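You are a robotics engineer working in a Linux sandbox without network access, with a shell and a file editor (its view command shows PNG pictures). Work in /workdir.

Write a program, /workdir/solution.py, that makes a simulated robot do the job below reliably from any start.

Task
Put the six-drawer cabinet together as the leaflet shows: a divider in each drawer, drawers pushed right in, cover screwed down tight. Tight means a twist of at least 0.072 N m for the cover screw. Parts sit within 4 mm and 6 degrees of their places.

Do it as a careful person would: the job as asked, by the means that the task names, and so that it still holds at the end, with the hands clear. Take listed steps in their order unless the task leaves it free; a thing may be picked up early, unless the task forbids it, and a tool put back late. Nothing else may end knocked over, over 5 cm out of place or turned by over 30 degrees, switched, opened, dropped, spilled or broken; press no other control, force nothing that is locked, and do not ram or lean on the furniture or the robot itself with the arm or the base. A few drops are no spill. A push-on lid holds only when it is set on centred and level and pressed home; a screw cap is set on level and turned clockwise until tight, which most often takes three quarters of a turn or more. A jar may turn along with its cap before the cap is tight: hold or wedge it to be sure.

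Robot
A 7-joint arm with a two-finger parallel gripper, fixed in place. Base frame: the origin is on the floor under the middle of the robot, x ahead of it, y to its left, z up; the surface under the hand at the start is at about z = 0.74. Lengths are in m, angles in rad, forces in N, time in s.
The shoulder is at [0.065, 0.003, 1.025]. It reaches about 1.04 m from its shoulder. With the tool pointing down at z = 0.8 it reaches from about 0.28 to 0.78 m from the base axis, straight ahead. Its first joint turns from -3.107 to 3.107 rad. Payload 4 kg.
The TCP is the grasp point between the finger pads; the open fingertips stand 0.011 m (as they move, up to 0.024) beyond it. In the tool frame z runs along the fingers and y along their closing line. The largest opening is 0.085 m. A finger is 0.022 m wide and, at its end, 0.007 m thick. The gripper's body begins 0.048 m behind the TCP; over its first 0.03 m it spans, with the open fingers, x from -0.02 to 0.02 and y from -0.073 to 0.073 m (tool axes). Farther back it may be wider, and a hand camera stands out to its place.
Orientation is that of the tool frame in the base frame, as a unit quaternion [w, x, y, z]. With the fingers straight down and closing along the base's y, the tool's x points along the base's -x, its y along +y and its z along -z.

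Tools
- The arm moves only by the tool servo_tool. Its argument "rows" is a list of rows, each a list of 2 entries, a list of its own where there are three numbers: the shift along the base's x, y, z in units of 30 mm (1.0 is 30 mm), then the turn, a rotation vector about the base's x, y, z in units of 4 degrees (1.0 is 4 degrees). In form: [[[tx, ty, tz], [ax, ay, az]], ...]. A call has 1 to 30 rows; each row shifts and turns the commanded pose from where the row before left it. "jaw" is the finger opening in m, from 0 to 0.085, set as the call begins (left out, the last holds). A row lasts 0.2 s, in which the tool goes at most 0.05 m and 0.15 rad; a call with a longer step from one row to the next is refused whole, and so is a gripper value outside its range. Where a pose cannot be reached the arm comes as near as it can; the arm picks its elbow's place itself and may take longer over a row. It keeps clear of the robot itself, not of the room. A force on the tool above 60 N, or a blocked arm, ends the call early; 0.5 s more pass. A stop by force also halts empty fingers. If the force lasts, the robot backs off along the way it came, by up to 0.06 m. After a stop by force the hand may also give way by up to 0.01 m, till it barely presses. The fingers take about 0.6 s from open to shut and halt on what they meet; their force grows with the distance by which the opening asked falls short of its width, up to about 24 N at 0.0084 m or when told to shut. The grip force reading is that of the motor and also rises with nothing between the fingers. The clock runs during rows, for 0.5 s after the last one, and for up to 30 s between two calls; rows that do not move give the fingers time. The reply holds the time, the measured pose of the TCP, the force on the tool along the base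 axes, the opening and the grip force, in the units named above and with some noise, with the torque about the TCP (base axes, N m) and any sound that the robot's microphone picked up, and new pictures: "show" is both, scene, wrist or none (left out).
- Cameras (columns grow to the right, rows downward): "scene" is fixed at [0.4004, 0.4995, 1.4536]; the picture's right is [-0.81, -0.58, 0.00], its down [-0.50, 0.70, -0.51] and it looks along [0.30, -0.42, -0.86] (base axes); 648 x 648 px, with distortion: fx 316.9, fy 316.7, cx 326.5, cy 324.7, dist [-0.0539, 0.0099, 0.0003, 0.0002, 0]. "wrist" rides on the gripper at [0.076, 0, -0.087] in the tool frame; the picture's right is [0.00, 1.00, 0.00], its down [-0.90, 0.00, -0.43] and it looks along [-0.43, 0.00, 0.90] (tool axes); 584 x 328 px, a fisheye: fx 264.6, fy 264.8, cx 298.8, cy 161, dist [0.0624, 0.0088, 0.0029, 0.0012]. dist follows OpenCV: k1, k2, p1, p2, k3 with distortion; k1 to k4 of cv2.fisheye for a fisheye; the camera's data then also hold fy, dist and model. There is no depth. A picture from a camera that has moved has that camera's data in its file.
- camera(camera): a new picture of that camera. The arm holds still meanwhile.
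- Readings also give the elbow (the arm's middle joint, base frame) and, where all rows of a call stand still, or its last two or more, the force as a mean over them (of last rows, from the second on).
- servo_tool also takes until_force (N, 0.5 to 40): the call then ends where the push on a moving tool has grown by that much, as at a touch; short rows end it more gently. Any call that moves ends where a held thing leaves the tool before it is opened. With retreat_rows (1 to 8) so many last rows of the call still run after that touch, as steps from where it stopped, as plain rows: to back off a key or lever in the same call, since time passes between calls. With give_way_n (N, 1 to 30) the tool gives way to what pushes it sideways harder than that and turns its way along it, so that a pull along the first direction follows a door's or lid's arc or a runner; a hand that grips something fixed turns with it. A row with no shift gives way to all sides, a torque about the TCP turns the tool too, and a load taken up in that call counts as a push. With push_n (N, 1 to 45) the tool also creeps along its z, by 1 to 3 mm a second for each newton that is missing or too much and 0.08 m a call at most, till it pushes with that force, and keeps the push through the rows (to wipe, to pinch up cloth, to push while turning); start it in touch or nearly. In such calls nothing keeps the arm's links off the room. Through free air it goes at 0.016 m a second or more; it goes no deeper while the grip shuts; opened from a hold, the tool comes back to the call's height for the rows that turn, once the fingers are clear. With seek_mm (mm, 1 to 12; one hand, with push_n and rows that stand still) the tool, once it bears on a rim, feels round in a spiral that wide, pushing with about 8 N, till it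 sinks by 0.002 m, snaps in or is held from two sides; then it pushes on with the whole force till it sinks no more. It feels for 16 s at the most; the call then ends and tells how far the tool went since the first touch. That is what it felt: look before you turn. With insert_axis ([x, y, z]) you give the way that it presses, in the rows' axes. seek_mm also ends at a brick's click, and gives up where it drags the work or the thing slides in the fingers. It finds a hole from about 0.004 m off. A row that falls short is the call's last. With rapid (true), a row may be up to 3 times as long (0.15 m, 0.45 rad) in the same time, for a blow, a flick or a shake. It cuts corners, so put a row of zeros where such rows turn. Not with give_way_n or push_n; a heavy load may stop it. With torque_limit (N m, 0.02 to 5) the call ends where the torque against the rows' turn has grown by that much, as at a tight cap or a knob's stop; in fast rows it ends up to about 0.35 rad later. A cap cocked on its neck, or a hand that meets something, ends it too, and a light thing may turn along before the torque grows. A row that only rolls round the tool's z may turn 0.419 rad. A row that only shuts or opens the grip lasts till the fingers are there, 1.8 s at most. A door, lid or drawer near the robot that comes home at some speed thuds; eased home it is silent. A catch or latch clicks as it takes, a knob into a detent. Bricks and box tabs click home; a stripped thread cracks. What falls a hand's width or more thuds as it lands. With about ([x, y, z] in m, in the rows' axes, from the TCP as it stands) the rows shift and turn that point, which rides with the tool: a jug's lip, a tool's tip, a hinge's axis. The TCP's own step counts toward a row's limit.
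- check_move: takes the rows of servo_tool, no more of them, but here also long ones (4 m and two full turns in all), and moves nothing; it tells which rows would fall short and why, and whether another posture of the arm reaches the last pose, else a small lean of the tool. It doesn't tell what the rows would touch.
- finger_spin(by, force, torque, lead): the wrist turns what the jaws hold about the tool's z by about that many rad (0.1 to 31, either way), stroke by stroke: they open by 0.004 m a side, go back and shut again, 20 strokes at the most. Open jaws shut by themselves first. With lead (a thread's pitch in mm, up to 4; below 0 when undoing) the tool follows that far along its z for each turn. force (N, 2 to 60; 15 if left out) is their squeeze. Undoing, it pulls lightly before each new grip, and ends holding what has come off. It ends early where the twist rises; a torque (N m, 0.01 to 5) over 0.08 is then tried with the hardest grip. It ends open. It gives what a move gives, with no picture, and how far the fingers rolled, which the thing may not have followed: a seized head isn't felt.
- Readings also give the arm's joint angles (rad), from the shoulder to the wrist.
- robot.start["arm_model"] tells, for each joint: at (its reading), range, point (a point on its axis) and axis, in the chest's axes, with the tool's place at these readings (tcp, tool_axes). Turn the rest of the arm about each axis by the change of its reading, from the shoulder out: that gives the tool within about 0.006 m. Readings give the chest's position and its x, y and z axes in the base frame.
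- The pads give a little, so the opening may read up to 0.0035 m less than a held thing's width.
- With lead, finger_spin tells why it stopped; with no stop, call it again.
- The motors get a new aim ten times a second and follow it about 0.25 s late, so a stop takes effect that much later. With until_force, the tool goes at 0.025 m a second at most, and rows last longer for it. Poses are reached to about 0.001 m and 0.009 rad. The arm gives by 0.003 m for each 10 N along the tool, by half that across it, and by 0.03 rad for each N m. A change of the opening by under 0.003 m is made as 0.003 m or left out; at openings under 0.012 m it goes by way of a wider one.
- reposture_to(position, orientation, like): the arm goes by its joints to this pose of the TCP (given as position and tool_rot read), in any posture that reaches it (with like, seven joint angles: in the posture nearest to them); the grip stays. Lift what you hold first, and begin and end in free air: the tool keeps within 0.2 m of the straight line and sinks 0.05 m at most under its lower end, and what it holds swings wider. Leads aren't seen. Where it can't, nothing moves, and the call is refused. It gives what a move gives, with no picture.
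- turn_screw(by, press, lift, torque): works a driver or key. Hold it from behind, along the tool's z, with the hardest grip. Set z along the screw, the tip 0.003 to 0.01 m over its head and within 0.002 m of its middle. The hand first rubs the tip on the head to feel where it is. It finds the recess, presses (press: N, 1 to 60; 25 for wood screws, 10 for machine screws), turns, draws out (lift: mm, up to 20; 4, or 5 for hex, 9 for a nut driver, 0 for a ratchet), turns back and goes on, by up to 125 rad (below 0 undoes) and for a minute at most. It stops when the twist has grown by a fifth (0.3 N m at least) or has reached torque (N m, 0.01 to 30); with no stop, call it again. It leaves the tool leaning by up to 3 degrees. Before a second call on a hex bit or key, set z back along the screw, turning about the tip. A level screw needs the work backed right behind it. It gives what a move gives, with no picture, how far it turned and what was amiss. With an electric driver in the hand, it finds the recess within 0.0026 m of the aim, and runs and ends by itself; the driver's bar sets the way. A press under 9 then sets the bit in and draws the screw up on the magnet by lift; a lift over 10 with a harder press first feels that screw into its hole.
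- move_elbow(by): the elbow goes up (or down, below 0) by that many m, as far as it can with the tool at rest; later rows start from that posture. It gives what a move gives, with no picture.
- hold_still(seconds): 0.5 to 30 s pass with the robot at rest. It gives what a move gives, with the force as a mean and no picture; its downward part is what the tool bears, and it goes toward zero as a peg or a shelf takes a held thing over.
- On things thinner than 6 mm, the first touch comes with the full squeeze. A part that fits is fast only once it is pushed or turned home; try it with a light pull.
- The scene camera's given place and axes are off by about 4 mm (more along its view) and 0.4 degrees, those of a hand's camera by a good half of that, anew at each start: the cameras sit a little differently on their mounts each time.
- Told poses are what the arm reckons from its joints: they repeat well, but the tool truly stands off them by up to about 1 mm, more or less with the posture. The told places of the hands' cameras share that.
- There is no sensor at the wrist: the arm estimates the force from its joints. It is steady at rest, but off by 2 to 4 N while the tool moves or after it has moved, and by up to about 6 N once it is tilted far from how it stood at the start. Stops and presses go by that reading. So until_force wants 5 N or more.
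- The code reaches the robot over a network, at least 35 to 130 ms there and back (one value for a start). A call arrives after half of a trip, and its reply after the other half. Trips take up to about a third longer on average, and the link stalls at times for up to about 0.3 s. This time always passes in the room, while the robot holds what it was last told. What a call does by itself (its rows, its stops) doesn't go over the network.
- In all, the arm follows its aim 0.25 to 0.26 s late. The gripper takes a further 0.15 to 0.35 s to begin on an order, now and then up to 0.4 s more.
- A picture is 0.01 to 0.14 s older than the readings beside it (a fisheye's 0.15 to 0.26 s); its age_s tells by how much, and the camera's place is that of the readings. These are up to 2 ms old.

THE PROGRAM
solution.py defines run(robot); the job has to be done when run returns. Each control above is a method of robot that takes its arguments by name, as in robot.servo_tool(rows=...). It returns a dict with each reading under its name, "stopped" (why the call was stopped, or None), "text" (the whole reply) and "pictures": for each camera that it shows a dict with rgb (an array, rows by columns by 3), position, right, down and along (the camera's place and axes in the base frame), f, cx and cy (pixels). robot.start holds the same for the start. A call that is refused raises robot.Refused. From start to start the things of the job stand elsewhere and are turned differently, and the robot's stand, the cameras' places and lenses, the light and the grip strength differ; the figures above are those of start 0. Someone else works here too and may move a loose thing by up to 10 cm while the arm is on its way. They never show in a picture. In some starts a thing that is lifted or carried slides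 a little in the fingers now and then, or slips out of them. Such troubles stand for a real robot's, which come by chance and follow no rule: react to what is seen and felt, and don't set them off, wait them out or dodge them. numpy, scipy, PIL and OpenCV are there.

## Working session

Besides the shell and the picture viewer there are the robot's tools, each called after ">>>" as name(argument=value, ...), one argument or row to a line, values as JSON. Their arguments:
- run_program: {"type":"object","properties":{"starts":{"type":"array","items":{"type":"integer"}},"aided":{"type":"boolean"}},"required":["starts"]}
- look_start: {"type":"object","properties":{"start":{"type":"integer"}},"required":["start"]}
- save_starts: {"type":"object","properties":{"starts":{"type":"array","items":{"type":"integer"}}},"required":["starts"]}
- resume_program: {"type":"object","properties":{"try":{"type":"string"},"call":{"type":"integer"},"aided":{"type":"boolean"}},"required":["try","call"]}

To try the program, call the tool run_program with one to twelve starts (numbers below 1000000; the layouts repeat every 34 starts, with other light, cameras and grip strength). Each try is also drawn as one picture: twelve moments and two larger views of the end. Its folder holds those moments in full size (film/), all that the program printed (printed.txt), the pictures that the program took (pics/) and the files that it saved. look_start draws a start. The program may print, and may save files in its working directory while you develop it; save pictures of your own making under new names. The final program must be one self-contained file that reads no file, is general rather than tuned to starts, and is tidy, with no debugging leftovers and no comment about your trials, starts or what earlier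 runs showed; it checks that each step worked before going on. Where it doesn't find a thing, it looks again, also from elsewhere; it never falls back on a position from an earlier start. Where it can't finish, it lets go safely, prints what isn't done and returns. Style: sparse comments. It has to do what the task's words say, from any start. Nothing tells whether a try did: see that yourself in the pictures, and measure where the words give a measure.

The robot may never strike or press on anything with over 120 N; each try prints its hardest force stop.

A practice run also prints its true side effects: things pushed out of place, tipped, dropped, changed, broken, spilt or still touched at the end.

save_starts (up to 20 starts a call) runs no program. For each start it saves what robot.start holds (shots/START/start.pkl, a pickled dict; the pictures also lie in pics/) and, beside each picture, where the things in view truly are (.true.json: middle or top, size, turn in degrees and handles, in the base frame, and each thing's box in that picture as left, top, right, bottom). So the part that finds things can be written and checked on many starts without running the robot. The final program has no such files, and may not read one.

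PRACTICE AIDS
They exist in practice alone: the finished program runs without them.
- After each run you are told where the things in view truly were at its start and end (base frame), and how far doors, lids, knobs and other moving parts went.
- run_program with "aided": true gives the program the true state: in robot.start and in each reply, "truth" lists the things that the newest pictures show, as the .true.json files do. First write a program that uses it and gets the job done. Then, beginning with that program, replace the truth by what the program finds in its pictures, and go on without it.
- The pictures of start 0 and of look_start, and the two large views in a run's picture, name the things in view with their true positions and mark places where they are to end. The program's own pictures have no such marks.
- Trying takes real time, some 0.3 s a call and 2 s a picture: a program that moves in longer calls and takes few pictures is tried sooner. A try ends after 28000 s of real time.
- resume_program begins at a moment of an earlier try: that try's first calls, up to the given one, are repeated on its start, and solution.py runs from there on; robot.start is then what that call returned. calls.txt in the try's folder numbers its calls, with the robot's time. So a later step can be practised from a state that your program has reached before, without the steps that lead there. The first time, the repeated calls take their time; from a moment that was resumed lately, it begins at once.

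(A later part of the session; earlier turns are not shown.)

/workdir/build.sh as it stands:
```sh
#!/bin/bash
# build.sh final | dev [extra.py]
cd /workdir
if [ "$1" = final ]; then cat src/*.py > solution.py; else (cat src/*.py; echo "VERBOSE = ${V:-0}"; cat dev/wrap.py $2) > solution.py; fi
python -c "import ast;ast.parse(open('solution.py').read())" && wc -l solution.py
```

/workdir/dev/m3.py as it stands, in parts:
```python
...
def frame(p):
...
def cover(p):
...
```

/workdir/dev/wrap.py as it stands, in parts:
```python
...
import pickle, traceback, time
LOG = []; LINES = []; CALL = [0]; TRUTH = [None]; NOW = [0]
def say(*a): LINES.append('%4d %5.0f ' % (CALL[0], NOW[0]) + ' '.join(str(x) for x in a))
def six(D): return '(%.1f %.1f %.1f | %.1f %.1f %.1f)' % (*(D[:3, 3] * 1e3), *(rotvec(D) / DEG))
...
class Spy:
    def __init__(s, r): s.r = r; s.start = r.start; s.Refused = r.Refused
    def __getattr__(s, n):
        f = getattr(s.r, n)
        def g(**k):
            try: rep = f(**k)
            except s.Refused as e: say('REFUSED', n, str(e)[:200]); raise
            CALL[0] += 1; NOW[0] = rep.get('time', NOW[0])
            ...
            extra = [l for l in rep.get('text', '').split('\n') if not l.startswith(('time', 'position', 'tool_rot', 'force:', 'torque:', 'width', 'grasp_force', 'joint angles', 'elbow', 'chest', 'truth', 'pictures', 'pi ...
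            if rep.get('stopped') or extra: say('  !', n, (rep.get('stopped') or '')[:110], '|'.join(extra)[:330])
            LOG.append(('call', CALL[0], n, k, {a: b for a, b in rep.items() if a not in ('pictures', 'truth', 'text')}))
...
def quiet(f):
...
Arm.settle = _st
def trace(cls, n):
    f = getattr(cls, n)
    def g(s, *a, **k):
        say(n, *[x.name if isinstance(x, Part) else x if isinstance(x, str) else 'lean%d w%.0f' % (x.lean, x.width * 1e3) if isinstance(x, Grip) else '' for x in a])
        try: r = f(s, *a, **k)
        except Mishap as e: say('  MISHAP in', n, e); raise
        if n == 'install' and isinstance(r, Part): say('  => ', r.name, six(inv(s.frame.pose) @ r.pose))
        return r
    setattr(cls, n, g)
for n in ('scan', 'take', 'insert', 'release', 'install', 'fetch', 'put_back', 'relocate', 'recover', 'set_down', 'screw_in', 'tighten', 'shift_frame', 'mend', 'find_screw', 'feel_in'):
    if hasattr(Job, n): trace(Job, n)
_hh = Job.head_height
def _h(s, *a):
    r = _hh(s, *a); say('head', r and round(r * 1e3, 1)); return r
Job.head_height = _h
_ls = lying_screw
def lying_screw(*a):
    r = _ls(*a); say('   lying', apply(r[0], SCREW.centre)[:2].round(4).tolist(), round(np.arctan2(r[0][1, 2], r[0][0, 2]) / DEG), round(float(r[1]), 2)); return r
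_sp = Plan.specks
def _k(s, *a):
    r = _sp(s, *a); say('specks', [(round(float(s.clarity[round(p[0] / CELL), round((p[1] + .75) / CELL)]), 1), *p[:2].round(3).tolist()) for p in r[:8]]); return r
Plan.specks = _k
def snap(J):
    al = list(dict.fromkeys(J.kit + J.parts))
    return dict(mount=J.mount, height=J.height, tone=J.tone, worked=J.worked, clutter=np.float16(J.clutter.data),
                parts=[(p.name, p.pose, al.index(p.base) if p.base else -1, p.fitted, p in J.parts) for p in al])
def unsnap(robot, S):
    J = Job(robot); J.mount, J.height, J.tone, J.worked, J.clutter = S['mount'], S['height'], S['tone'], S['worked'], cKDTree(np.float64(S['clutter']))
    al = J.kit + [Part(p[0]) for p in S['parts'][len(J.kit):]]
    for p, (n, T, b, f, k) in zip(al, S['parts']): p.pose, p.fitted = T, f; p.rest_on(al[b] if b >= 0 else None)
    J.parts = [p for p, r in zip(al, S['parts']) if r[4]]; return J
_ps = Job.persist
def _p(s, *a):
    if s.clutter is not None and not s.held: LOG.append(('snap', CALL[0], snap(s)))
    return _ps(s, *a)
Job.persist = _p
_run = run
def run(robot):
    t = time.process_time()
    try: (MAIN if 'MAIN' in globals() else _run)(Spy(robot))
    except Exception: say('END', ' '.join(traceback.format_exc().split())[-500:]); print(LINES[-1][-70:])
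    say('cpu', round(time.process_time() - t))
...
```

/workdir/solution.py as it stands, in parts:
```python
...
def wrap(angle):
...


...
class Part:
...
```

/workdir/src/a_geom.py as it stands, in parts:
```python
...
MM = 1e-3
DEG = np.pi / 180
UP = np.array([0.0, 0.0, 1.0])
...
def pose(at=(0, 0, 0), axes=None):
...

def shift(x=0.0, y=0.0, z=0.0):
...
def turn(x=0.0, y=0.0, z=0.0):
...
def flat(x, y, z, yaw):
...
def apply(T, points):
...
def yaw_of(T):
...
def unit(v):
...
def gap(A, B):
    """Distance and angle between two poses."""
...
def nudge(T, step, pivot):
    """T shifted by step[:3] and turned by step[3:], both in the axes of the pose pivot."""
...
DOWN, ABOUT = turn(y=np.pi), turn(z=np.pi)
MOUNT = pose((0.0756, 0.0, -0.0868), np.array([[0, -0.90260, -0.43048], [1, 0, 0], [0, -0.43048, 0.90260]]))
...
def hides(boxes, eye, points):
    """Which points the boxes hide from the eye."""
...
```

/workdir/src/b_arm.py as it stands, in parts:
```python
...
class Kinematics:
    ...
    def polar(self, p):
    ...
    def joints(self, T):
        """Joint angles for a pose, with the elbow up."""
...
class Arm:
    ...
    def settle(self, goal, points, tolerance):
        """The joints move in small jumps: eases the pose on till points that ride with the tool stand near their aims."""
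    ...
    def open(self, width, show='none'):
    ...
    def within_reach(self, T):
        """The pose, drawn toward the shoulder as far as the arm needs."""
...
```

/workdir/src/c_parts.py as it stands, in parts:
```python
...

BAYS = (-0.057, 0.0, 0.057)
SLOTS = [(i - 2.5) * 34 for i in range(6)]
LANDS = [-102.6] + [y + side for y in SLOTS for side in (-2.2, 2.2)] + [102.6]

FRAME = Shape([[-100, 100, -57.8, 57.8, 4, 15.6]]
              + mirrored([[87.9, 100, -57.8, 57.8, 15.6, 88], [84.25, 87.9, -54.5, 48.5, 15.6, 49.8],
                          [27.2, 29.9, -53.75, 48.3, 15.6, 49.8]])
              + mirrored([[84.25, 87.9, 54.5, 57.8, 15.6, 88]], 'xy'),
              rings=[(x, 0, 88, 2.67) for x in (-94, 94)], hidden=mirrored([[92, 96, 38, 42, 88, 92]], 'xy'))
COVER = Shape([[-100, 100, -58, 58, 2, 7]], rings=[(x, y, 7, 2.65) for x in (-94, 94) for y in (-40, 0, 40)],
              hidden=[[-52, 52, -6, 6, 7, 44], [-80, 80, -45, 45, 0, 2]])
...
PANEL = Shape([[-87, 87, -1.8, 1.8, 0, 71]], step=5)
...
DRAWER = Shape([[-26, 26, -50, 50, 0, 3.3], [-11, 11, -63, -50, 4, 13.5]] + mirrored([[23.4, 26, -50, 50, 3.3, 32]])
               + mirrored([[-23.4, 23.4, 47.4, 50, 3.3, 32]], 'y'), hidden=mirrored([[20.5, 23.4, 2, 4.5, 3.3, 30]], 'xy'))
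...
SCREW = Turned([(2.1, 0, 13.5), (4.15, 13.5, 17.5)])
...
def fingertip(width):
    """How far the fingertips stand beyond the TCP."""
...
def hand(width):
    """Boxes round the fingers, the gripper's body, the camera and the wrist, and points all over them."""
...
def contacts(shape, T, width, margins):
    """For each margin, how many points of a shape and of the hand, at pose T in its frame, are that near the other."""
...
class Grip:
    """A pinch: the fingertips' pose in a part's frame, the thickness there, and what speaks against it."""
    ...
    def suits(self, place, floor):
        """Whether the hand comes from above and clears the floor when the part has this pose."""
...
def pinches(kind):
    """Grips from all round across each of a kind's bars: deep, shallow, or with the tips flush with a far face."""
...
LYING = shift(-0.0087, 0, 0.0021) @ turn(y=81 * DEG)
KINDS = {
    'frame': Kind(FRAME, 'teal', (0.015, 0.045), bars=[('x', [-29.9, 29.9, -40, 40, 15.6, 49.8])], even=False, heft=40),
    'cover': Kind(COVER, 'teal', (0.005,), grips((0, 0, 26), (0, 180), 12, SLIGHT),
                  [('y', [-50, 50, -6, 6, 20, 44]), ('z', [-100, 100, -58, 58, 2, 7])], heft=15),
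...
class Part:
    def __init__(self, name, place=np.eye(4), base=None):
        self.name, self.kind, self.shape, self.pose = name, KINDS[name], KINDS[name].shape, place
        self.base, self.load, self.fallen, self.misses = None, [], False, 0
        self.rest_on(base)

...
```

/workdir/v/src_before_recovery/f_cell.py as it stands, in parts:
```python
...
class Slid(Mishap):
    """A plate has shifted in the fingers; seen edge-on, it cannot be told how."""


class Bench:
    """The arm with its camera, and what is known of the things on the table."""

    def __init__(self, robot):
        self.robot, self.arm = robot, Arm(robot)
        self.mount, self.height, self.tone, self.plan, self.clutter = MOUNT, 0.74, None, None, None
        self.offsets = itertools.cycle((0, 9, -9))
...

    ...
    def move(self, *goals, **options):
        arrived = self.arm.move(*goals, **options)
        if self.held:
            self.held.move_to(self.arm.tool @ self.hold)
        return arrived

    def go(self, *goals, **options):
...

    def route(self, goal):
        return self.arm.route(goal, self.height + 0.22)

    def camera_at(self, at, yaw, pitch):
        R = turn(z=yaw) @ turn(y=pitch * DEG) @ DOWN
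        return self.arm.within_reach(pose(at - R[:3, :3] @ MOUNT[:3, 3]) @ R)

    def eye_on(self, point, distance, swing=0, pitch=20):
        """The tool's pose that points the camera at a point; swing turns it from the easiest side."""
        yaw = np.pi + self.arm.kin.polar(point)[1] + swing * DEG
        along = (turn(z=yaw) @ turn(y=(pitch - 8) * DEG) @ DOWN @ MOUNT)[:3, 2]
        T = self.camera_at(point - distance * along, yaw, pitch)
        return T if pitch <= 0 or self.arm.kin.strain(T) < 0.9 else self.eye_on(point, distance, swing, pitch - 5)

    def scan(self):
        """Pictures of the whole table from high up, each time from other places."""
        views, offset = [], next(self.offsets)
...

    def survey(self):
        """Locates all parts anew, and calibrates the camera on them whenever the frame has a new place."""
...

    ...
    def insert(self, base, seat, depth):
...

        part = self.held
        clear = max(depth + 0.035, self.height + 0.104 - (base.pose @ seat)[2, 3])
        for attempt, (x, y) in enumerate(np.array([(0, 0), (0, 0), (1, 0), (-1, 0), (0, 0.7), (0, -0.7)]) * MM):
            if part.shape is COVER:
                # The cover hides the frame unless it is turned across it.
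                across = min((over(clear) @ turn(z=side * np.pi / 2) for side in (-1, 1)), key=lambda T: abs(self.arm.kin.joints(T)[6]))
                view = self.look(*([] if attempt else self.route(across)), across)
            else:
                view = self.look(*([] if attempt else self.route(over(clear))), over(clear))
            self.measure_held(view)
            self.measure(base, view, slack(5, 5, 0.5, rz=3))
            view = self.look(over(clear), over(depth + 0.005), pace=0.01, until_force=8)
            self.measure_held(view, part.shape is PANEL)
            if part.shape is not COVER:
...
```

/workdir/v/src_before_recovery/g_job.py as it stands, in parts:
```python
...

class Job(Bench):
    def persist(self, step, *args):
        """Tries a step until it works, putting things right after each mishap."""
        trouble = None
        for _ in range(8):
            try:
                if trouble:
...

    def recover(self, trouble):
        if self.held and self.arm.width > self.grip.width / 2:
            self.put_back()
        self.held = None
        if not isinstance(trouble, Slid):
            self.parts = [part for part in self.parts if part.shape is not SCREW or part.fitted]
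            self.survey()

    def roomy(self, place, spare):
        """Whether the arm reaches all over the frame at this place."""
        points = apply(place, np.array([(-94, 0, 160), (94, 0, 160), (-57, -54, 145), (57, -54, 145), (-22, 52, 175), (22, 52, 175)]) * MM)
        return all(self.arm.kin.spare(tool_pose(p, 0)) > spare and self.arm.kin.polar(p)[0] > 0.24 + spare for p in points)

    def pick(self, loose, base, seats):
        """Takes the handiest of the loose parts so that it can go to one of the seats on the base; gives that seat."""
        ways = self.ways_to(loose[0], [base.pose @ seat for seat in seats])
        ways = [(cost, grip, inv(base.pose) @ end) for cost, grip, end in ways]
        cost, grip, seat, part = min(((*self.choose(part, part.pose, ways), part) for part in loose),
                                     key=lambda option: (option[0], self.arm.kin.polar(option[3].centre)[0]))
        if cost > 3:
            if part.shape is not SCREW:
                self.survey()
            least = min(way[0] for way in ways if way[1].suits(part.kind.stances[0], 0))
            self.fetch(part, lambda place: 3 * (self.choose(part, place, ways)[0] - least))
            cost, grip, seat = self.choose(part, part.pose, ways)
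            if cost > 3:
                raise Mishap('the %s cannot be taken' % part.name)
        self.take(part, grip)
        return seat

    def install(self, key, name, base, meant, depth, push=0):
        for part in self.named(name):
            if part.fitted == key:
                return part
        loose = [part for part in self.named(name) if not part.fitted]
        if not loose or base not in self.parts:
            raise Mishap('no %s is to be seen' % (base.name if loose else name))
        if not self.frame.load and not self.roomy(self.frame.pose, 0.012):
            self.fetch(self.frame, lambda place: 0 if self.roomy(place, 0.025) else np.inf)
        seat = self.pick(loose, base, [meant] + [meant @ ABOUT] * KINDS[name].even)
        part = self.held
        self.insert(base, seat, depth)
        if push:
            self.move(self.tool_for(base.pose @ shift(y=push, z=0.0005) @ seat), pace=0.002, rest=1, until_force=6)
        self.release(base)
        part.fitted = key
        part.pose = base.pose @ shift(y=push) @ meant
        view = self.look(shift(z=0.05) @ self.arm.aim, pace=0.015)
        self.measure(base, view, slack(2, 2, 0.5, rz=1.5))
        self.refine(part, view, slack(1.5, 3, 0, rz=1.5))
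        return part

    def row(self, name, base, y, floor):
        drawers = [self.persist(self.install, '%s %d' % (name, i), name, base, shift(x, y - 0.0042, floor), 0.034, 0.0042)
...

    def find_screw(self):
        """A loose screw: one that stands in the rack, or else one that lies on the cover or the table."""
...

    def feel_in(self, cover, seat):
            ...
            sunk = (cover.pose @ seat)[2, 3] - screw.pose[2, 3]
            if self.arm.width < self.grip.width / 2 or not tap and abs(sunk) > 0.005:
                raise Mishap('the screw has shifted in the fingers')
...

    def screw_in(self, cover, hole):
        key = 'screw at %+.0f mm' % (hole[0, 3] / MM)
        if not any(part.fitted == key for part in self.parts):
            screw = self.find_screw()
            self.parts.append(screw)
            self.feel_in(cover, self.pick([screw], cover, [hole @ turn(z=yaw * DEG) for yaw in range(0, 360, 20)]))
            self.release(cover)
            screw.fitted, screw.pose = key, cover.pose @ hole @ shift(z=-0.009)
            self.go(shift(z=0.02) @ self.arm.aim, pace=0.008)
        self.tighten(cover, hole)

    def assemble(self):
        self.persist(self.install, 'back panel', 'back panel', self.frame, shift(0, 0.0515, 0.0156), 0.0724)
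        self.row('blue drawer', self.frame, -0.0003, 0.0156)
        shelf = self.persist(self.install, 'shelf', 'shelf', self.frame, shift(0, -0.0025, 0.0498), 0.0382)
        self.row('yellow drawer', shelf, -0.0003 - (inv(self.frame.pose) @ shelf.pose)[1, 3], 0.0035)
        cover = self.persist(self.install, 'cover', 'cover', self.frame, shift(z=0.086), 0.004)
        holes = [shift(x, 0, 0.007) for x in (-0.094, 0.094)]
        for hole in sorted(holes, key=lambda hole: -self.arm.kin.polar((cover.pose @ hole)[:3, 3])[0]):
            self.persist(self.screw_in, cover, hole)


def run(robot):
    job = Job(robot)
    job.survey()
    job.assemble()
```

```bash
cd /workdir && python - <<'E'
def sub(f,a,b):
    s=open(f).read(); assert s.count(a)==1,(f,a,s.count(a)); open(f,'w').write(s.replace(a,b))
def between(f,a,b,new):
    s=open(f).read(); i=s.index(a); j=s.index(b,i) if b else len(s); open(f,'w').write(s[:i]+new+s[j:])
F='src/f_cell.py'
sub(F,'''    """A plate has shifted in the fingers; seen edge-on, it cannot be told how."""''','''    """A part is not held as planned, but nothing else is amiss."""''')
sub(F,"self.mount, self.height, self.tone, self.plan, self.clutter = MOUNT, 0.74, None, None, None",
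      "self.mount, self.height = MOUNT, 0.74\n        self.tone, self.plan, self.clutter, self.fixtures = None, None, None, None")
sub(F,'''        if self.held:
            self.held.move_to(self.arm.tool @ self.hold)
        return arrived
''','''        part = self.held
        if part:
            part.move_to(self.arm.tool @ self.hold)
            if self.arm.width < 0.4 * self.grip.width:
                self.held = None
                self.lose(part, 'has slipped out')
        return arrived

    def lose(self, part, why):
        part.rest_on(None)
        part.fallen = True
        raise Mishap('the %s %s' % (part.name, why))
''')
between(F,"    def route(","    def camera_at",'''    def route(self, goal):
        """A way over everything on the table; a held part goes no higher than that needs."""
        if not self.held:
            return self.arm.route(goal, lambda T: self.height + 0.22 - T[2, 3])
        points = np.r_[hand(self.grip.width)[1][::5], apply(self.hold, self.held.shape.points[::5])]
        top = max(apply(part.pose, part.shape.corners)[:, 2].max() for part in self.parts if part is not self.held)

        def rise(T):
            need = max(top, self.height + 0.09) + 0.022 - apply(T, points)[:, 2].min()
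            while self.clutter.query(apply(shift(z=max(0, need)) @ T, points), distance_upper_bound=0.02)[0].min() < 1:
                need = max(0, need) + 0.02
            return need

        return self.arm.route(goal, rise)

''')
between(F,"    def survey(",None,'''    def examine(self, part, spot):
        """Looks closely for a part that may lie anyhow near a spot; tells whether it is there."""
        self.parts = [other for other in self.parts if other not in part.family()]
        views = self.eyes_on(spot, 0.13 + np.linalg.norm(part.shape.high - part.shape.low) * 0.8, 4)
        T, merit = locate(part, views, spot, self.height, self.tone, self.parts)
        if merit < 0.36:
            return False
        centre = pose(apply(T, part.shape.centre))
        level = nudge(T, np.r_[0, 0, 0, np.cross(T[:3, :3] @ np.round(T[2, :3]), UP)], centre)
        level = shift(z=self.height - apply(level, part.shape.corners)[:, 2].min()) @ level
        part.fallen = True
        if np.abs(T[2, :3]).max() > 0.98 and np.abs(apply(level - T, part.shape.corners)).max() < 2 * MM:
            T = fit(part.shape, level, views, slack(1.5, 1.5, 0, rz=2), centre, self.parts)[0]
            part.fallen = bool(part.kind.holder) or T[2, 2] < 0.9
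        part.move_to(T)
        self.parts += part.family()
        return True

    def hunt(self, part):
        self.parts = [other for other in self.parts if other not in part.family()]
        self.clutter = self.plan.clutter(self.parts)
        spots = list(self.plan.strays(part, self.parts, self.fixtures or cKDTree([UP]))[:3])
        if part.fallen:
            spots.insert(1, np.r_[part.centre[:2], self.height + 0.03])
        return any(self.examine(part, spot) for spot in spots)

    def survey(self):
        """Locates all parts anew, and calibrates the camera on them whenever the frame has a new place."""
        self.scan()
        fallen = [part for part in self.kit if part.fallen]
        standing = [part for part in self.kit if not part.base and not part.fallen]
        self.parts = [part for part in self.parts if part.root() not in fallen]
        fallen = [part for part in fallen if self.hunt(part)]
        before, self.parts = self.frame.pose, [part for root in fallen for part in root.family()]
        for part in standing:
            self.find(part)
        if self.frame in self.parts and gap(before, self.frame.pose)[0] > 0.01:
            close = [self.look(*self.route(self.eye_on(self.frame.centre, 0.27, swing, pitch)))
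                     for swing, pitch in ((-110, 10), (-40, 25), (40, 25), (110, 10))]
            self.mount, self.height = calibrate(self.plan.views + close, self.parts, self.mount, self.height)
            for part in self.parts:
                if part.shape in (FRAME, DRAWER) and part in standing:
                    if facing(part.whole(), part.pose, close + self.plan.views * (part is not self.frame), self.near(part)) < 0:
                        part.move_to(part.pose @ ABOUT)
            self.plan = Plan(self.plan.views, self.height, self.tone)
            for part in standing:
                if part not in self.parts:
                    self.find(part)
        for part in standing:
            if part not in self.parts and part.kind.grips:
                self.hunt(part)
        self.clutter = self.plan.clutter(self.parts)
        self.fixtures = self.fixtures or self.clutter
        for part in self.parts:
            corners = (apply(part.pose, part.shape.corners)[:, :2] - GRID[0, 0]) / CELL
            self.worked = cv2.convexHull(np.concatenate([self.worked, np.int32(corners[:, None, ::-1])]))

    def clash(self, T, width, part=None):
        """How much the hand at this pose would run into parts other than this one, or into space not seen to be free."""
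        points = apply(T, hand(width)[1])
        hits, close = sum((contacts(other.shape, inv(other.pose) @ T, width, (-0.8 * MM, 2.5 * MM)) for other in self.parts
                           if other is not part and np.linalg.norm(other.centre - T[:3, 3]) < 0.4), np.zeros(2))
        hits += np.sum(points[:, 2] < self.height - MM)
        unknown = np.sum(self.clutter.query(points, distance_upper_bound=0.012)[0] < 1)
        return 3 * (hits > 0) + 0.05 * hits + 0.5 * (close > 0) + min(0.02 * close, 0.5) + 0.7 * (unknown > 0) + 0.02 * unknown

    def strain(self, T):
        return max(self.arm.kin.strain(T), self.arm.kin.strain(shift(z=0.06) @ T))

    def eyes_on(self, point, distance, count=2):
        """Clear pictures of a point from different sides, as near as there is room."""
        options, chosen = [], []
        for far, swing, pitch in itertools.product((0, 0.04, 0.08, 0.13), range(-135, 136, 45), (-25, 5, 20)):
            T = self.eye_on(point, distance + far, swing, pitch)
            eye = apply(T, self.mount[:3, 3])
            hidden = any(hides(part.shape.boxes, apply(inv(part.pose), eye), apply(inv(part.pose), [point + 0.005 * UP]))[0]
                         for part in self.parts if part.shape is not SCREW)
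            cost = 10 * far + 2 * self.arm.kin.strain(T) ** 2 + 2 * hidden + 2 * self.clash(shift(z=-0.015) @ T, 0.05)
            options.append((cost + abs(pitch - 15) / 80, unit(eye - point), T))
        while len(chosen) < count:
            chosen.append(min(options, key=lambda option: option[0]
                              - 3 * min([np.linalg.norm(option[1] - other[1]) for other in chosen], default=0)))
        return [self.look(*self.route(T), jaw=0.05) for T in sorted((option[2] for option in chosen), key=self.arm.kin.winding)]

    def ways_to(self, part, seats):
        """The grips that can bring a part to one of its seats, as (cost, grip, seat)."""
        ways = []
        for grip in part.kind.grips:
            costs = []
            for seat in seats:
                end = seat @ grip.pose
                if part.shape is SCREW:
                    extra = self.clash(end, grip.opening, part)
                else:
                    # From over a side wall the camera would not see into the cabinet.
                    extra = 0.5 * (abs(apply(inv(self.frame.pose) @ end, MOUNT[:3, 3])[0]) > 0.1)
                if self.strain(end) <= 1:
                    costs.append((self.strain(end) + extra + grip.cost + 0.05 * abs(self.arm.kin.joints(end)[6]), grip, seat))
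            ways += sorted(costs, key=lambda way: way[0])[:1]
        return ways

    def choose(self, part, place, ways):
        """The cheapest of the ways for a part that has this pose."""
        options = []
        for cost, grip, end in ways:
            start = place @ grip.pose
            if grip.suits(place, self.height) and self.strain(start) <= 1:
                options.append((cost + self.strain(start) + 0.05 * abs(self.arm.kin.joints(start)[6]), grip, end))
        best = np.inf, None, None
        for cost, grip, end in sorted(options, key=lambda option: option[0]):
            if cost < best[0]:
                start = place @ grip.pose
                cost += max(self.clash(T, grip.opening, part) for T in (start, start @ shift(z=-0.055), shift(z=0.05) @ start))
                best = min(best, (cost, grip, end), key=lambda option: option[0])
        return best

    def measure(self, part, view, doubt):
        """Fits a standing part to a picture, first as one with all that it is joined to."""
        root = part.root()
        others = [other for other in self.near(root) if other.root() is not root]
        if root.shape is SCREW and doubt[0] > 2 * MM:
            root.move_to(lying_screw([view], np.r_[root.centre[:2], root.pose[2, 3] - LYING[2, 3]])[0])
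            doubt = slack(1, 1, 0, rz=3)
        T, share, count = fit(root.whole(), root.pose, [view], doubt, pose(root.centre), others)
        if share < 0.35 or count < 12:
            root.misses += 1
            root.fallen = root.misses % 2 == 0 and bool(root.kind.grips)
            raise Mishap('the %s is not where it was' % root.name)
        root.move_to(T)
        if root.load:
            self.refine(part, view, slack(1, 1, 0, rz=0.7))

    def refine(self, part, view, doubt):
        T, share, count = fit(part.shape, part.pose, [view], doubt, others=self.near(part))
        if share > 0.4 and count > 15:
            part.move_to(T)
        return share

    def measure_held(self, view, ends=True):
        part, grip = self.held, self.grip
        pivot, edge_on = view.tool @ shift(z=fingertip(grip.width) - 0.008), part.kind.holder and grip.width < 0.004
        if grip.sort and (edge_on or part.shape is SCREW):
            return
        if edge_on or part.shape is SCREW:
            doubt = slack(0, 1, 0, 0.3, 0, 0.8) if edge_on else slack(1.5, 0.7, 0.5, 1.5, 3)
            T, share, _ = fit(part.shape, view.tool @ self.hold, [view], doubt, pivot, self.near(part))
        else:
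            T, share, _ = fit_held(part.shape, view.tool @ self.hold, view, pivot, self.near(part))
        if share < 0.3:
            raise Mishap('the %s is not in the hand as meant' % part.name)
        if edge_on and ends and abs(plate_end(part, T, view, self.tone)) > 2 * MM:
            raise Slid('the %s has slid in the fingers' % part.name)
        self.hold = inv(view.tool) @ T
        part.move_to(T)

    def sight(self, part, grip):
        """Goes over a part and makes sure of its pose from there."""
        aside = 0.03 if part.kind.holder and part.base else 0
        view = self.look(*self.route(self.arm.within_reach(part.pose @ grip.pose @ shift(0, aside, -0.055))), jaw=grip.opening)
        if part.fallen:
            self.refine(part, view, slack(0.5, 0.5, 0.5, 0.3, 0.3, 0.3))
            return
        self.measure(part.base or part, view, slack(5, 5, 0.5, rz=3))
        if part.base and self.refine(part, view, slack(8 if aside else 1.2, 1.2, 0, rz=1.5)) < 0.4:
            self.lose(part, 'is not in its holder')
        if not part.kind.even and facing(part.shape, part.pose, [view], self.near(part)) < -0.1:
            part.move_to(part.pose @ ABOUT)
            raise Slid('the %s faces the other way' % part.name)

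    def take(self, part, grip):
        self.sight(part, grip)
        goal, fine = part.pose @ grip.pose, part.shape is SCREW or part.fallen
        self.go(goal @ shift(z=-0.045), goal @ shift(z=-0.03), pace=0.015)
        if fine:
            view = self.look(goal @ shift(z=-0.006), pace=0.005, until_force=8)
            if part.shape is SCREW:
                self.measure(part.base or part, view, slack(1.5, 1.5, 0.3, rz=2))
            goal = part.pose @ grip.pose
            self.go(shift(z=0.002) @ goal)
            self.arm.settle(shift(z=0.002) @ goal, [fingertip(grip.width) * UP], 0.5 * MM)
            goal = shift(z=goal[2, 3] - self.arm.tool[2, 3]) @ self.arm.aim
        if not self.move(goal, pace=0.002 if fine else 0.005, rest=1, until_force=8) and gap(goal, self.arm.tool)[0] > 2.5 * MM:
            raise Mishap('the fingers meet something at the %s' % part.name)
        self.arm.open(0, 'wrist')
        view = self.view()
        self.held, self.hold, self.grip = part, inv(view.tool) @ part.pose, grip
        self.hold[1, 3] = inv(grip.pose)[1, 3]
        try:
            if not max(0.5 * grip.width, grip.width - 0.004) < self.arm.width < grip.width + 0.002:
                raise Mishap('the fingers have missed the %s' % part.name)
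            self.measure_held(view, False)
        except Mishap as mishap:
            self.release(part.base)
            part.misses += 1
            if part.kind.grips:
                self.lose(part, 'is not taken')
            raise mishap
        self.origin = part.base, inv(part.base.pose) @ part.pose if part.base else part.pose
        part.rest_on(None)
        self.go(shift(z=0.035) @ self.arm.aim, pace=0.008)

    def release(self, base):
        self.arm.open(self.grip.opening - 0.003)
        self.held.rest_on(base)
        self.held = None

    def back_off(self, **options):
        return self.look(self.arm.within_reach(self.arm.aim @ shift(z=-0.055)), pace=0.015, **options)

    def put_back(self):
        """Returns a plate to its holder, where it settles level."""
        part, (holder, seat) = self.held, self.origin

        def over(rise):
            return self.tool_for(holder.pose @ shift(z=rise) @ seat)

        self.measure(holder, self.look(*self.route(over(0.06))), slack(5, 5, 0.5, rz=3))
        self.measure(holder, self.look(over(0.032)), slack(2, 2, 0.5, rz=1))
        self.go(over(0.024))
        self.arm.settle(over(0.024), [self.hold[:3, 3]], 0.4 * MM)
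        self.move(shift(z=-0.026) @ self.arm.aim, pace=0.003, until_force=10)
        self.release(holder)
        part.move_to(holder.pose @ seat)
        self.back_off()

    def lay_down(self):
        """Lowers whatever the hand holds on to bare table, however it is held."""
        part, goal = self.held, self.arm.aim
        for _, place in self.places(part, len(part.kind.stances) - 1):
            T = pose((apply(place, part.shape.centre) - part.centre) * [1, 1, 0]) @ self.arm.aim
            T = shift(z=self.height + MM - apply(T, hand(self.grip.width)[1])[:, 2].min()) @ T
            if self.strain(T) + self.clash(T, self.grip.opening, part) < 0.8:
                goal = T
                self.go(*self.route(goal)[:-1])
                break
        self.move(goal, pace=0.005, until_force=6)
        self.release(None)
        part.fallen = True
        self.back_off()

    def tool_for(self, place):
        return place @ inv(self.hold)

    def insert(self, base, seat, depth):
        """Lowers the held part to a seat (a pose on the base) that it enters from so high up."""
        def over(rise, x=0.0, y=0.0):
            return self.tool_for(base.pose @ shift(x, y, rise) @ seat)

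        def proud():
            return (apply(part.pose, foot) - apply(base.pose @ seat, foot))[:, 2].max()

        part = self.held
        foot = part.shape.corners[np.argsort(apply(seat, part.shape.corners)[:, 2])[:4]]
        clear = max(depth + 0.035, self.height + 0.104 - (base.pose @ seat)[2, 3] if base.root() is self.frame else 0)
        for attempt, (x, y) in enumerate(np.array([(0, 0), (0, 0), (1, 0), (-1, 0), (0, 0.7), (0, -0.7)]) * MM):
            if part.shape is COVER:
                # The cover hides the frame unless it is turned across it.
                across = min((over(clear) @ turn(z=side * np.pi / 2) for side in (-1, 1)), key=lambda T: abs(self.arm.kin.joints(T)[6]))
                view = self.look(*([] if attempt else self.route(across)), across)
            else:
                view = self.look(*([] if attempt else self.route(over(clear))), over(clear))
            self.measure_held(view)
            self.measure(base, view, slack(5, 5, 0.5, rz=3))
            view = self.look(over(clear), over(depth + 0.005), pace=0.01, until_force=8)
            self.measure_held(view, part.shape is PANEL)
            if part.shape is not COVER:
                self.measure(base, view, slack(2, 2, 0.5, rz=1.5))
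            self.go(over(depth + 0.0025, x, y))
            self.arm.settle(over(depth + 0.0025, x, y), apply(self.hold, foot), 0.55 * MM)
            self.move(shift(z=-min(0.0085, depth + 0.004)) @ self.arm.aim, pace=0.002, until_force=6)
            self.measure_held(self.look(), part.shape is PANEL)
            if proud() < depth - 0.0025:
                self.move(over(0.0005), pace=0.004, until_force=7)
                self.measure_held(self.look(), False)
                if proud() < 0.003:
                    return
            self.go(shift(z=max(0, over(depth + 0.005)[2, 3] - self.arm.aim[2, 3])) @ self.arm.aim, pace=0.008)
        raise Mishap('the %s does not go in' % part.name)

    def set_down(self, place):
        self.measure_held(self.look(*self.route(self.tool_for(shift(z=0.05) @ place))))
        self.go(self.tool_for(shift(z=0.01) @ place), pace=0.005, until_force=8)
        self.move(self.tool_for(shift(z=-0.0005) @ place), pace=0.002, until_force=6)
        part = self.held
        self.release(None)
        part.move_to(place)

    def holder_for(self, part, rank):
        return next(iter(self.named(part.kind.holder)), None) if rank + 1 < len(part.kind.stances) else None

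    def places(self, part, rank):
        """Free places for a part in the stances of this rank, each after its distance, the nearest first."""
        holder, stances, found = self.holder_for(part, rank), part.kind.stances[rank], []
        if holder:
            slots = [seat[1, 3] for seat in SEATS[holder.name] if all(gap(holder.pose @ seat, other.pose)[0] > 0.015 for other in holder.load)]
            return [(0, holder.pose @ shift(0, y, RIMS[holder.name]) @ half @ stance)
                    for y in slots for half in (np.eye(4), ABOUT) for stance in stances]
        worked = ndimage.binary_dilation(cv2.fillConvexPoly(np.zeros(GRID.shape[:2], np.uint8), self.worked, 1), iterations=6)
        free = (self.plan.share(['table'], [0.003]) > 0.5) | footprint(part.shape, part.pose, 0.012)
        for other in self.parts:
            if other is not part:
                free &= ~footprint(other.shape, other.pose, 0.004)
        free &= worked
        xy = np.stack(np.meshgrid(*[np.arange(-36, 37) * CELL] * 2, indexing='ij'), -1)
        step = 2 if part.shape is FRAME else 5
        for stance, swing in itertools.product(stances, np.arange(-12, 12) * 15 * DEG):
            half = np.abs(apply(stance, part.shape.corners)[:, :2]).max(0) + (0.03 if part.shape is SCREW else 0.012)
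            yaw = yaw_of(part.pose @ inv(stance)) + swing
            foot = (np.abs(xy @ turn(z=yaw)[:2, :2]) < half).all(2)
            fits = cv2.filter2D(np.float32(~free), -1, np.float32(foot)) < 0.5
            turned = flat(0, 0, self.height, yaw) @ stance
            found += [(np.linalg.norm(at - part.centre[:2]) + 0.05 * abs(swing), shift(*at) @ turned)
                      for at in GRID[::step, ::step][fits[::step, ::step]]]
        return sorted(found, key=lambda place: place[0])

    def onward(self, part, rank):
        """The ways from the stances of this rank to those of a better one."""
        ends = [place for lower in range(rank) for _, place in self.places(part, lower)[:100]]
        ways = handful([(grip.cost, grip, None) for grip in pinches(part.kind)], 60,
                       part.kind.stances[rank], sum(part.kind.stances[:rank], []))
        return [(cost + min([self.strain(end @ grip.pose) for end in ends if grip.suits(end, self.height)], default=9), grip, None)
                for cost, grip, _ in ways]

    def fetch(self, part, effort):
        """Moves a part to the best stance that one grip can give it, at a place from where going on takes little effort."""
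        starts = [self.choose(part, part.pose, [(grip.cost, grip, None)]) for grip in pinches(part.kind)]
        starts = [(cost + 0.3 * part.tries.count(grip.sort), grip, None) for cost, grip, _ in starts if cost < 3]
        for rank, stances in enumerate(part.kind.stances):
            usable, best = handful(starts, 30 if self.holder_for(part, rank) else 8, stances), (9, None, None)
            ways = self.onward(part, rank) if rank and usable else None
            for far, place in self.places(part, rank)[:4000] if usable else ():
                if 3 * far + usable[0][0] + 0.3 + 0.5 * bool(rank) > best[0]:
                    break
                cost, grip, _ = self.choose(part, place, [way for way in usable if way[0] + 3 * far + 0.3 < best[0]])
                if cost < 4 and cost + 3 * far < best[0]:
                    cost += 3 * far + (self.choose(part, place, ways)[0] if rank else effort(place))
                    best = min(best, (cost, grip, place), key=lambda option: option[0])
            if best[1]:
                part.tries.append(best[1].sort)
                return self.transfer(part, rank, *best[1:])
        raise Mishap('the %s cannot be taken' % part.name)

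    def transfer(self, part, rank, grip, place):
        holder = self.holder_for(part, rank)
        self.take(part, grip)
        if holder:
            seat = inv(holder.pose) @ place
            self.insert(holder, seat, RIMS[holder.name] - apply(seat, part.shape.corners)[:, 2].min())
            self.release(None if rank else holder)
        else:
            self.set_down(place)
        part.fallen = bool(rank)
        view = self.back_off(jaw=grip.opening)
        if rank:
            if not self.examine(part, part.centre):
                self.lose(part, 'is not where it was put')
        elif holder:
            part.move_to(holder.pose @ shift(0, apply(seat, part.shape.centre)[1], 0.005))
        else:
            self.measure(part, view, slack(4, 4, 0.5, rz=3))

    def tidy(self, part):
        """Brings a fallen part back to its proper stance."""
        ways = [(grip.cost, grip, None) for grip in part.kind.grips]
        for _ in range(5):
            if part.fallen:
                self.fetch(part, lambda place: 0 if part.kind.holder else self.choose(part, place, ways)[0])
        if part.fallen:
            raise Mishap('the %s cannot be set upright' % part.name)
''')
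sub(F,"class Bench:",'''def handful(ways, count, *ranks):
    """The cheapest of the ways whose grips suit a stance of each rank, no two of one sort."""
    sorts = {}
    for way in sorted(ways, key=lambda way: way[0]):
        if way[1].sort not in sorts and all(any(way[1].suits(stance, 0) for stance in stances) for stances in ranks):
            sorts[way[1].sort] = way
    return list(sorts.values())[:count]


class Bench:''')
sub('src/c_parts.py',"self.base, self.load, self.fallen, self.misses = None, [], False, 0","self.base, self.load = None, []\n        self.fallen, self.misses, self.tries = False, 0, []")

G='src/g_job.py'
between(G,"    def persist(","    def roomy",'''    def recover(self, trouble):
        """Frees the hand, finds out how things stand, and sets fallen parts right."""
        if self.held and isinstance(trouble, Slid):
            self.put_back()
        elif self.held:
            self.lay_down()
        elif self.arm.tool[2, 3] < self.height + 0.15:
            self.move(self.arm.within_reach(self.arm.aim @ shift(z=-0.04)), pace=0.01)
        for screw in self.named('screw'):
            if not screw.fitted:
                screw.rest_on(None)
                self.parts.remove(screw)
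        if not isinstance(trouble, Slid):
            self.survey()
        for part in sorted(self.parts, key=lambda part: -part.centre[2]):
            self.tidy(part)

''')
between(G,"    def pick(","    def find_screw",'''    def pick(self, loose, base, seats):
        """Takes the handiest of the loose parts so that it can go to one of the seats on the base; gives that seat."""
        ways = self.ways_to(loose[0], [base.pose @ seat for seat in seats])
        ways = [(cost, grip, inv(base.pose) @ end) for cost, grip, end in ways]
        for _ in range(3 * bool(ways)):
            cost, grip, seat, part = min(((*self.choose(part, part.pose, ways), part) for part in loose),
                                         key=lambda option: (option[0], self.arm.kin.polar(option[3].centre)[0]))
            if cost < 3:
                self.take(part, grip)
                return seat
            if part.shape is not SCREW:
                self.survey()
            least = min([way[0] for way in ways if way[1].suits(part.kind.stances[0][0], 0)], default=0)
            self.fetch(part, lambda place: 3 * (self.choose(part, place, ways)[0] - least))
        raise Mishap('the %s cannot be taken' % loose[0].name)

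    def install(self, name, base, meant, depth, push=0):
        for part in base.load:
            if part.name == name and gap(base.pose @ meant, part.pose)[0] < 0.025:
                return part
        self.step = 'fitting a %s into the %s' % (name, base.name)
        loose = [part for part in self.named(name) if not part.fitted]
        if not loose or base not in self.parts:
            raise Mishap('no %s is to be seen' % (base.name if loose else name))
        if not self.frame.load and not self.roomy(self.frame.pose, 0.012):
            self.fetch(self.frame, lambda place: 0 if self.roomy(place, 0.025) else np.inf)
        seat = self.pick(loose, base, [meant] + [meant @ ABOUT] * KINDS[name].even)
        part = self.held
        self.insert(base, seat, depth)
        if push:
            self.move(self.tool_for(base.pose @ shift(y=push, z=0.0005) @ seat), pace=0.002, rest=1, until_force=6)
        self.release(base)
        part.move_to(base.pose @ shift(y=push) @ meant)
        view = self.look(shift(z=0.05) @ self.arm.aim, pace=0.015)
        self.measure(base, view, slack(2, 2, 0.5, rz=1.5))
        if self.refine(part, view, slack(1.5, 3, 0, rz=1.5)) < 0.35:
            self.lose(part, 'does not sit right')
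        return part

    def fill(self, name, base, floor):
        """Fits a row of drawers, each right back to the panel, and then their dividers."""
        y = DRAWER_HOME - (inv(self.frame.pose) @ base.pose)[1, 3]
        drawers = [self.install(name, base, shift(x, y - 0.0042, floor), 0.034, 0.0042) for x in BAYS]
        for drawer in drawers:
            self.install('divider', drawer, shift(z=0.0033), 0.0287)
        return drawers

    def push_in(self, drawer):
        """Pushes a drawer in by its knob with shut fingers."""
        home = inv(self.frame.pose) @ drawer.pose
        start, home[1, 3] = home[1, 3], DRAWER_HOME + 0.001
        ways = [(abs(lean) / 50, Grip(shift(0, -0.063, 0.006) @ turn(x=lean * DEG) @ shift(y=-0.011) @ flat(0, 0, 0, yaw * DEG) @ DOWN, 0, 0), None)
                for lean in (0, 10, 20, 30) for yaw in (90, 270)]
        cost, grip, _ = self.choose(drawer, self.frame.pose @ shift(y=start - home[1, 3] - 0.008) @ home, ways)
        if cost < 3:
            before, goal = (self.frame.pose @ shift(y=y) @ home @ grip.pose for y in (start - home[1, 3] - 0.008, 0))
            self.go(*self.route(before @ shift(z=-0.055)), jaw=0)
            self.go(before, pace=0.005, until_force=8)
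            self.move(goal, pace=0.002, rest=1, until_force=7)
            self.go(before, before @ shift(z=-0.055), pace=0.01)

    def inspect(self, drawers):
        """Looks a row over before it is covered: dividers in place, drawers right in."""
        for _ in range(3):
            views = self.eyes_on(drawers[1].centre, 0.22)
            self.measure(self.frame, views[-1], slack(5, 5, 0.5, rz=3))
            for drawer in drawers:
                for part, doubt in [(drawer, slack(1.5, 12, 0, rz=2))] + [(part, slack(1, 1, 0, rz=1)) for part in drawer.load]:
                    T, share, _ = fit(part.shape, part.pose, views, doubt, others=self.near(part))
                    if share < 0.35:
                        self.lose(part, 'is out of its place')
                    part.move_to(T)
            out = [drawer for drawer in drawers if (inv(self.frame.pose) @ drawer.pose)[1, 3] < DRAWER_HOME - 0.002]
            if not out:
                return
            for drawer in out:
                self.push_in(drawer)
        raise Mishap('a drawer does not go right in')

''')
between(G,"    def screw_in(",None,'''    def screw_in(self, cover, hole):
        self.step = 'screwing the cover down'
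        screw = next((part for part in cover.load if gap(part.pose, cover.pose @ hole)[0] < 0.025), None)
        if not screw:
            screw = self.find_screw()
            self.parts.append(screw)
            self.feel_in(cover, self.pick([screw], cover, [hole @ turn(z=yaw * DEG) for yaw in range(0, 360, 20)]))
            self.release(cover)
            screw.pose = cover.pose @ hole @ shift(z=-0.009)
            self.go(shift(z=0.02) @ self.arm.aim, pace=0.008)
        if screw not in self.tight:
            self.tighten(cover, hole)
            self.tight.append(screw)

    def assemble(self):
        """Does the leaflet's steps in their order, passing over those that are done."""
        self.install('back panel', self.frame, shift(0, 0.0515, 0.0156), 0.0724)
        base, floor = self.frame, 0.0156
        for drawer, lid, seat, depth in [('blue drawer', 'shelf', shift(0, -0.0025, 0.0498), 0.0382),
                                         ('yellow drawer', 'cover', shift(z=0.086), 0.004)]:
            if not any(part.fitted for part in self.named(lid)):
                self.inspect(self.fill(drawer, base, floor))
            base, floor = self.install(lid, self.frame, seat, depth), 0.0035
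        holes = [shift(x, 0, 0.007) for x in (-0.094, 0.094)]
        for hole in sorted(holes, key=lambda hole: -self.arm.kin.polar((base.pose @ hole)[:3, 3])[0]):
            self.screw_in(base, hole)

    def work(self):
        """Assembles, putting things right after each mishap, for as long as it gets on; gives the mishap that ended it."""
        trouble, most, patience = None, -1, 0
        while True:
            try:
                self.recover(trouble)
                return self.assemble()
            except (Mishap, self.robot.Refused) as mishap:
                trouble = mishap
            done = sum(part.fitted for part in self.parts) + len(self.tight)
            most, patience = (done, 10) if done > most else (most, patience - 1)
            if not patience:
                return trouble

    def withdraw(self):
        """Lets go of anything still held and takes the hand clear."""
        for step in (lambda: self.held and self.lay_down(),
                     lambda: self.go(*self.route(self.eye_on(np.r_[0.45, 0, self.height], 0.45))[:-1], jaw=0.05)):
            try:
                step()
            except (Mishap, self.robot.Refused) as mishap:
                print('Could not withdraw in good order: %s.' % mishap)


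def run(robot):
    job = Job(robot)
    trouble = job.work()
    job.withdraw()
    if trouble:
        print('Not done: %s and the steps after it; %s.' % (job.step, trouble))
    else:
        print('The cabinet is assembled.')
''')
sub(G,"class Job(Bench):\n",'''class Job(Bench):
    def __init__(self, robot):
        super().__init__(robot)
        self.step, self.tight = 'finding the parts', []

''')
sub('src/c_parts.py',"BAYS = (-0.057, 0.0, 0.057)\n","BAYS = (-0.057, 0.0, 0.057)\nDRAWER_HOME = -0.0003\n")
sub(G,"""            if self.arm.width < self.grip.width / 2 or not tap and abs(sunk) > 0.005:""","""            if not tap and abs(sunk) > 0.005:""")
E
grep -n "hand_points\|\.plate\b\|\.holds(\|height_over\|free_places" src/*.py
cat > dev/q12.py <<'E'
exec(open('/workdir/dev/lib.py').read())
def handful_n(k):
    P=pinches(k); out=[]
    for r,st in enumerate(k.stances):
        out.append((r,len(handful([(g.cost,g,None) for g in P],999,st)), [len(handful([(g.cost,g,None) for g in P],999,st,k.stances[l])) for l in range(r)]))
    return out
for n,k in KINDS.items():
    if k.bars:
        t=time.time(); P=pinches(k); print(n,len(P),round(time.time()-t,1),handful_n(k))
k=KINDS['divider']
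for c,g,_ in handful([(g.cost,g,None) for g in pinches(k)],12,k.stances[1],k.stances[0]): print(round(c,2),g.sort,(g.pose@shift(z=fingertip(g.width)))[:3,3]*1e3)
E
python dev/q12.py
```

```text
frame 504 2.1 [(0, 18, [])]
cover 1296 1.8 [(0, 18, [])]
blue drawer 3052 5.7 [(0, 99, []), (1, 134, [42])]
yellow drawer 3052 5.2 [(0, 99, []), (1, 134, [42])]
shelf 2902 5.4 [(0, 90, []), (1, 180, [60])]
back panel 2220 1.3 [(0, 36, []), (1, 72, [24]), (2, 32, [0, 20])]
divider 3640 1.7 [(0, 64, []), (1, 64, [16])]
screw 1784 0.1 [(0, 32, [])]
0.49 (0, 330, 0) [ 0.   -4.33 16.  ]
0.49 (0, 30, 1) [ 0.   -4.33 11.  ]
0.49 (0, 150, 0) [ 0.    4.33 11.  ]
0.49 (0, 210, 1) [ 0.    4.33 16.  ]
0.55 (0, 60, 0) [ 0.    -8.335 13.463]
0.55 (0, 120, 1) [ 0.     8.335 13.463]
0.55 (0, 240, 0) [ 0.     8.335 13.537]
0.55 (0, 300, 1) [ 0.    -8.335 13.537]
0.56 (0, 45, 0) [ 0.    -6.576 12.015]
0.56 (0, 45, 1) [ 0.    -6.576 12.015]
0.56 (0, 135, 0) [ 0.     6.576 12.015]
0.56 (0, 135, 1) [ 0.     6.576 12.015]
```

```bash
cd /workdir && python - <<'E'
def sub(f,a,b):
    s=open(f).read(); assert s.count(a)==1,(f,a,s.count(a)); open(f,'w').write(s.replace(a,b))
def between(f,a,b,new):
    s=open(f).read(); i=s.index(a); j=s.index(b,i) if b else len(s); open(f,'w').write(s[:i]+new+s[j:])
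W='dev/wrap.py'
sub(W,"""            try: rep = f(**k)
""","""            try: rep = s.drop(k) if n == 'servo_tool' and FUSE[0] is not None and JOB[0].held and 'jaw' not in k else f(**k)
""")
sub(W,"    def __getattr__(s, n):\n","""    def drop(s, k):
        rows = k['rows']
        if FUSE[0] >= len(rows): FUSE[0] -= len(rows); return s.r.servo_tool(**k)
        n, FUSE[0] = FUSE[0], None; Z = [[[0, 0, 0], [0, 0, 0]]]
        if n: s.r.servo_tool(**dict(k, rows=rows[:n], show='none')); CALL[0] += 1
        s.r.servo_tool(rows=(rows[n:n + 3] + Z * 3)[:3], jaw=min(0.085, JOB[0].grip.width + 0.012), until_force=10) if 'until_force' in k else s.r.servo_tool(rows=(rows[n:n + 3] + Z * 3)[:3], jaw=min(0.085, JOB[0].grip.width + 0.012))
        s.r.servo_tool(rows=Z * 3); CALL[0] += 2
        rep = s.r.servo_tool(rows=Z, jaw=0, show=k.get('show', 'none')); rep['stopped'] = 'INJECTED at z %.0f' % (rep['position'][2] * 1e3 - 740); return rep
    def __getattr__(s, n):
""")
sub(W,"LOG = [];","FUSE = [None]; JOB = [None]; PLAN = [lambda part: None]; LOG = [];")
sub(W,"""            if rep.get('stopped') or extra: say('  !', n, (rep.get('stopped') or '')[:110], '|'.join(extra)[:330])""",
"""            if 'as much as was asked' in (rep.get('stopped') or ''): say('  touch', rep['stopped'][11:17], 'z%.1f' % (rep['position'][2] * 1e3 - 740))
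            elif rep.get('stopped') or extra: say('  !', n, 'z%.0f' % (rep.get('position', [0, 0, 0])[2] * 1e3 - 740), (rep.get('stopped') or '')[:60], '|'.join(e for e in extra if not e.startswith('stopped'))[:130])""")
between(W,"def trace(","_hh = ",'''def trace(cls, n):
    f = getattr(cls, n)
    def g(s, *a, **k):
        JOB[0] = s
        if n in ('install', 'screw_in') and not s.held and not (LOG[-1][0] == 'snap'): LOG.append(('snap', CALL[0], snap(s)))
        if n == 'take': FUSE[0] = None; a[0].t0 = NOW[0]
        if n != 'install': say(n, *[x.name if isinstance(x, Part) else x if isinstance(x, (str, int)) else 'w%.0f c%.2f %s' % (x.width * 1e3, x.cost, x.sort) if isinstance(x, Grip) else '' for x in a])
        c = CALL[0]
        try: r = f(s, *a, **k)
        except Mishap as e:
            if not hasattr(e, 'said'): e.said = 1; say('  MISHAP in', n, e)
            raise
        if n == 'take': FUSE[0] = PLAN[0](a[0])
        if n == 'release': FUSE[0] = None
        if n == 'install' and CALL[0] > c: say('  => ', r.name, six(inv(s.frame.pose) @ r.pose))
        return r
    setattr(cls, n, g)
for n in ('take', 'insert', 'release', 'install', 'fetch', 'put_back', 'lay_down', 'recover', 'set_down', 'screw_in', 'tighten', 'find_screw', 'feel_in', 'transfer', 'inspect', 'push_in', 'hunt'):
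    trace(Job, n)
_loc = quiet(locate)
def locate(part, views, spot, height, table, parts):
    t = time.process_time(); r = _loc(part, views, spot, height, table, parts)
    say('LOCATE', len(LOG), part.name, 'spot', (spot * 1e3).round().tolist(), 'at', (apply(r[0], part.shape.centre) * 1e3).round(1).tolist(), 'up', r[0][2, :3].round(2).tolist(), 'merit %.2f' % r[1], '%.0fs' % (time.process_time() - t))
    LOG.append(('locate', CALL[0], part.name, [(v.call, v.camera) for v in views], spot, height, table, [(p.name, p.pose) for p in parts], r))
    return r
''')
between(W,"def snap(","_run = run",'''def snap(J):
    al = list(dict.fromkeys(J.kit + J.parts))
    return dict(mount=J.mount, height=J.height, tone=J.tone, worked=J.worked, clutter=np.float16(J.fixtures.data), tight=[al.index(p) for p in J.tight],
                parts=[(p.name, p.pose, al.index(p.base) if p.base else -1, p.fallen, p in J.parts) for p in al])
def unsnap(robot, S):
    J = Job(robot); J.mount, J.height, J.tone, J.worked, J.clutter = S['mount'], S['height'], S['tone'], S['worked'], cKDTree(np.float64(S['clutter']))
    al = J.kit + [Part(p[0]) for p in S['parts'][len(J.kit):]]; J.fixtures = J.clutter; J.tight = [al[i] for i in S['tight']]
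    for p, (n, T, b, f, k) in zip(al, S['parts']): p.pose, p.fallen = T, f; p.rest_on(al[b] if b >= 0 else None)
    J.parts = [p for p, r in zip(al, S['parts']) if r[4]]; return J
_sv2 = Bench.survey
def _s2(s):
    if s.fixtures is not None: LOG.append(('snap', CALL[0], snap(s)))
    return _sv2(s)
Bench.survey = _s2
_print = print
def print(*a): say('PRINT', *a); _print(*a)
''')
sub(W,"print(LINES[-1][-70:])","_print(LINES[-1][-70:])")
E
cat > dev/m9.py <<'E'
def MAIN(robot):
    rng = np.random.default_rng(int(abs(robot.start['pictures']['wrist']['f'] * 1000)))
    seen = set()
    def plan(part):
        if part in seen or part.name == 'frame': return None
        seen.add(part)
        return int(rng.integers(0, 45)) if rng.random() < {'divider': .7, 'blue drawer': .5, 'yellow drawer': .5}.get(part.name, .8) else None
    PLAN[0] = plan
    J = Job(robot); J.survey()
    d = Part('divider', J.named('rack')[0].pose @ shift(0, -0.1, 0))
    for _, P in J.places(d, 1):
        at = np.r_[P[:2, 3], J.height]; yaw = np.pi + J.arm.kin.polar(at)[1] + 60 * DEG
        G = [pose(at) @ turn(z=yaw) @ turn(y=l * DEG) @ DOWN for l in (0, 30, 45, 0)]
        G = [shift(z=J.height - apply(T, hand(0.045)[1])[:, 2].min()) @ T for T in G]
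        if max(J.strain(T) + J.clash(shift(z=.002) @ T, 0.045) for T in G) < 0.6: break
    for T in G:
        J.go(*J.route(shift(z=0.008) @ T), jaw=0.045); J.move(shift(z=-0.008) @ T, pace=0.001, until_force=5)
        say('CORNER', round((apply(J.arm.tool, hand(J.arm.width)[1])[:, 2].min() - J.height) * 1e3, 2), J.arm.force.round(1))
    J.recover_ = J.recover
    J.recover = lambda t: t and J.recover_(t)
    say('RESULT', J.work(), J.step); J.withdraw()
E
V=0 ./build.sh dev dev/m9.py; python -m pyflakes solution.py 2>/dev/null | head
```

```text
1954 solution.py
```

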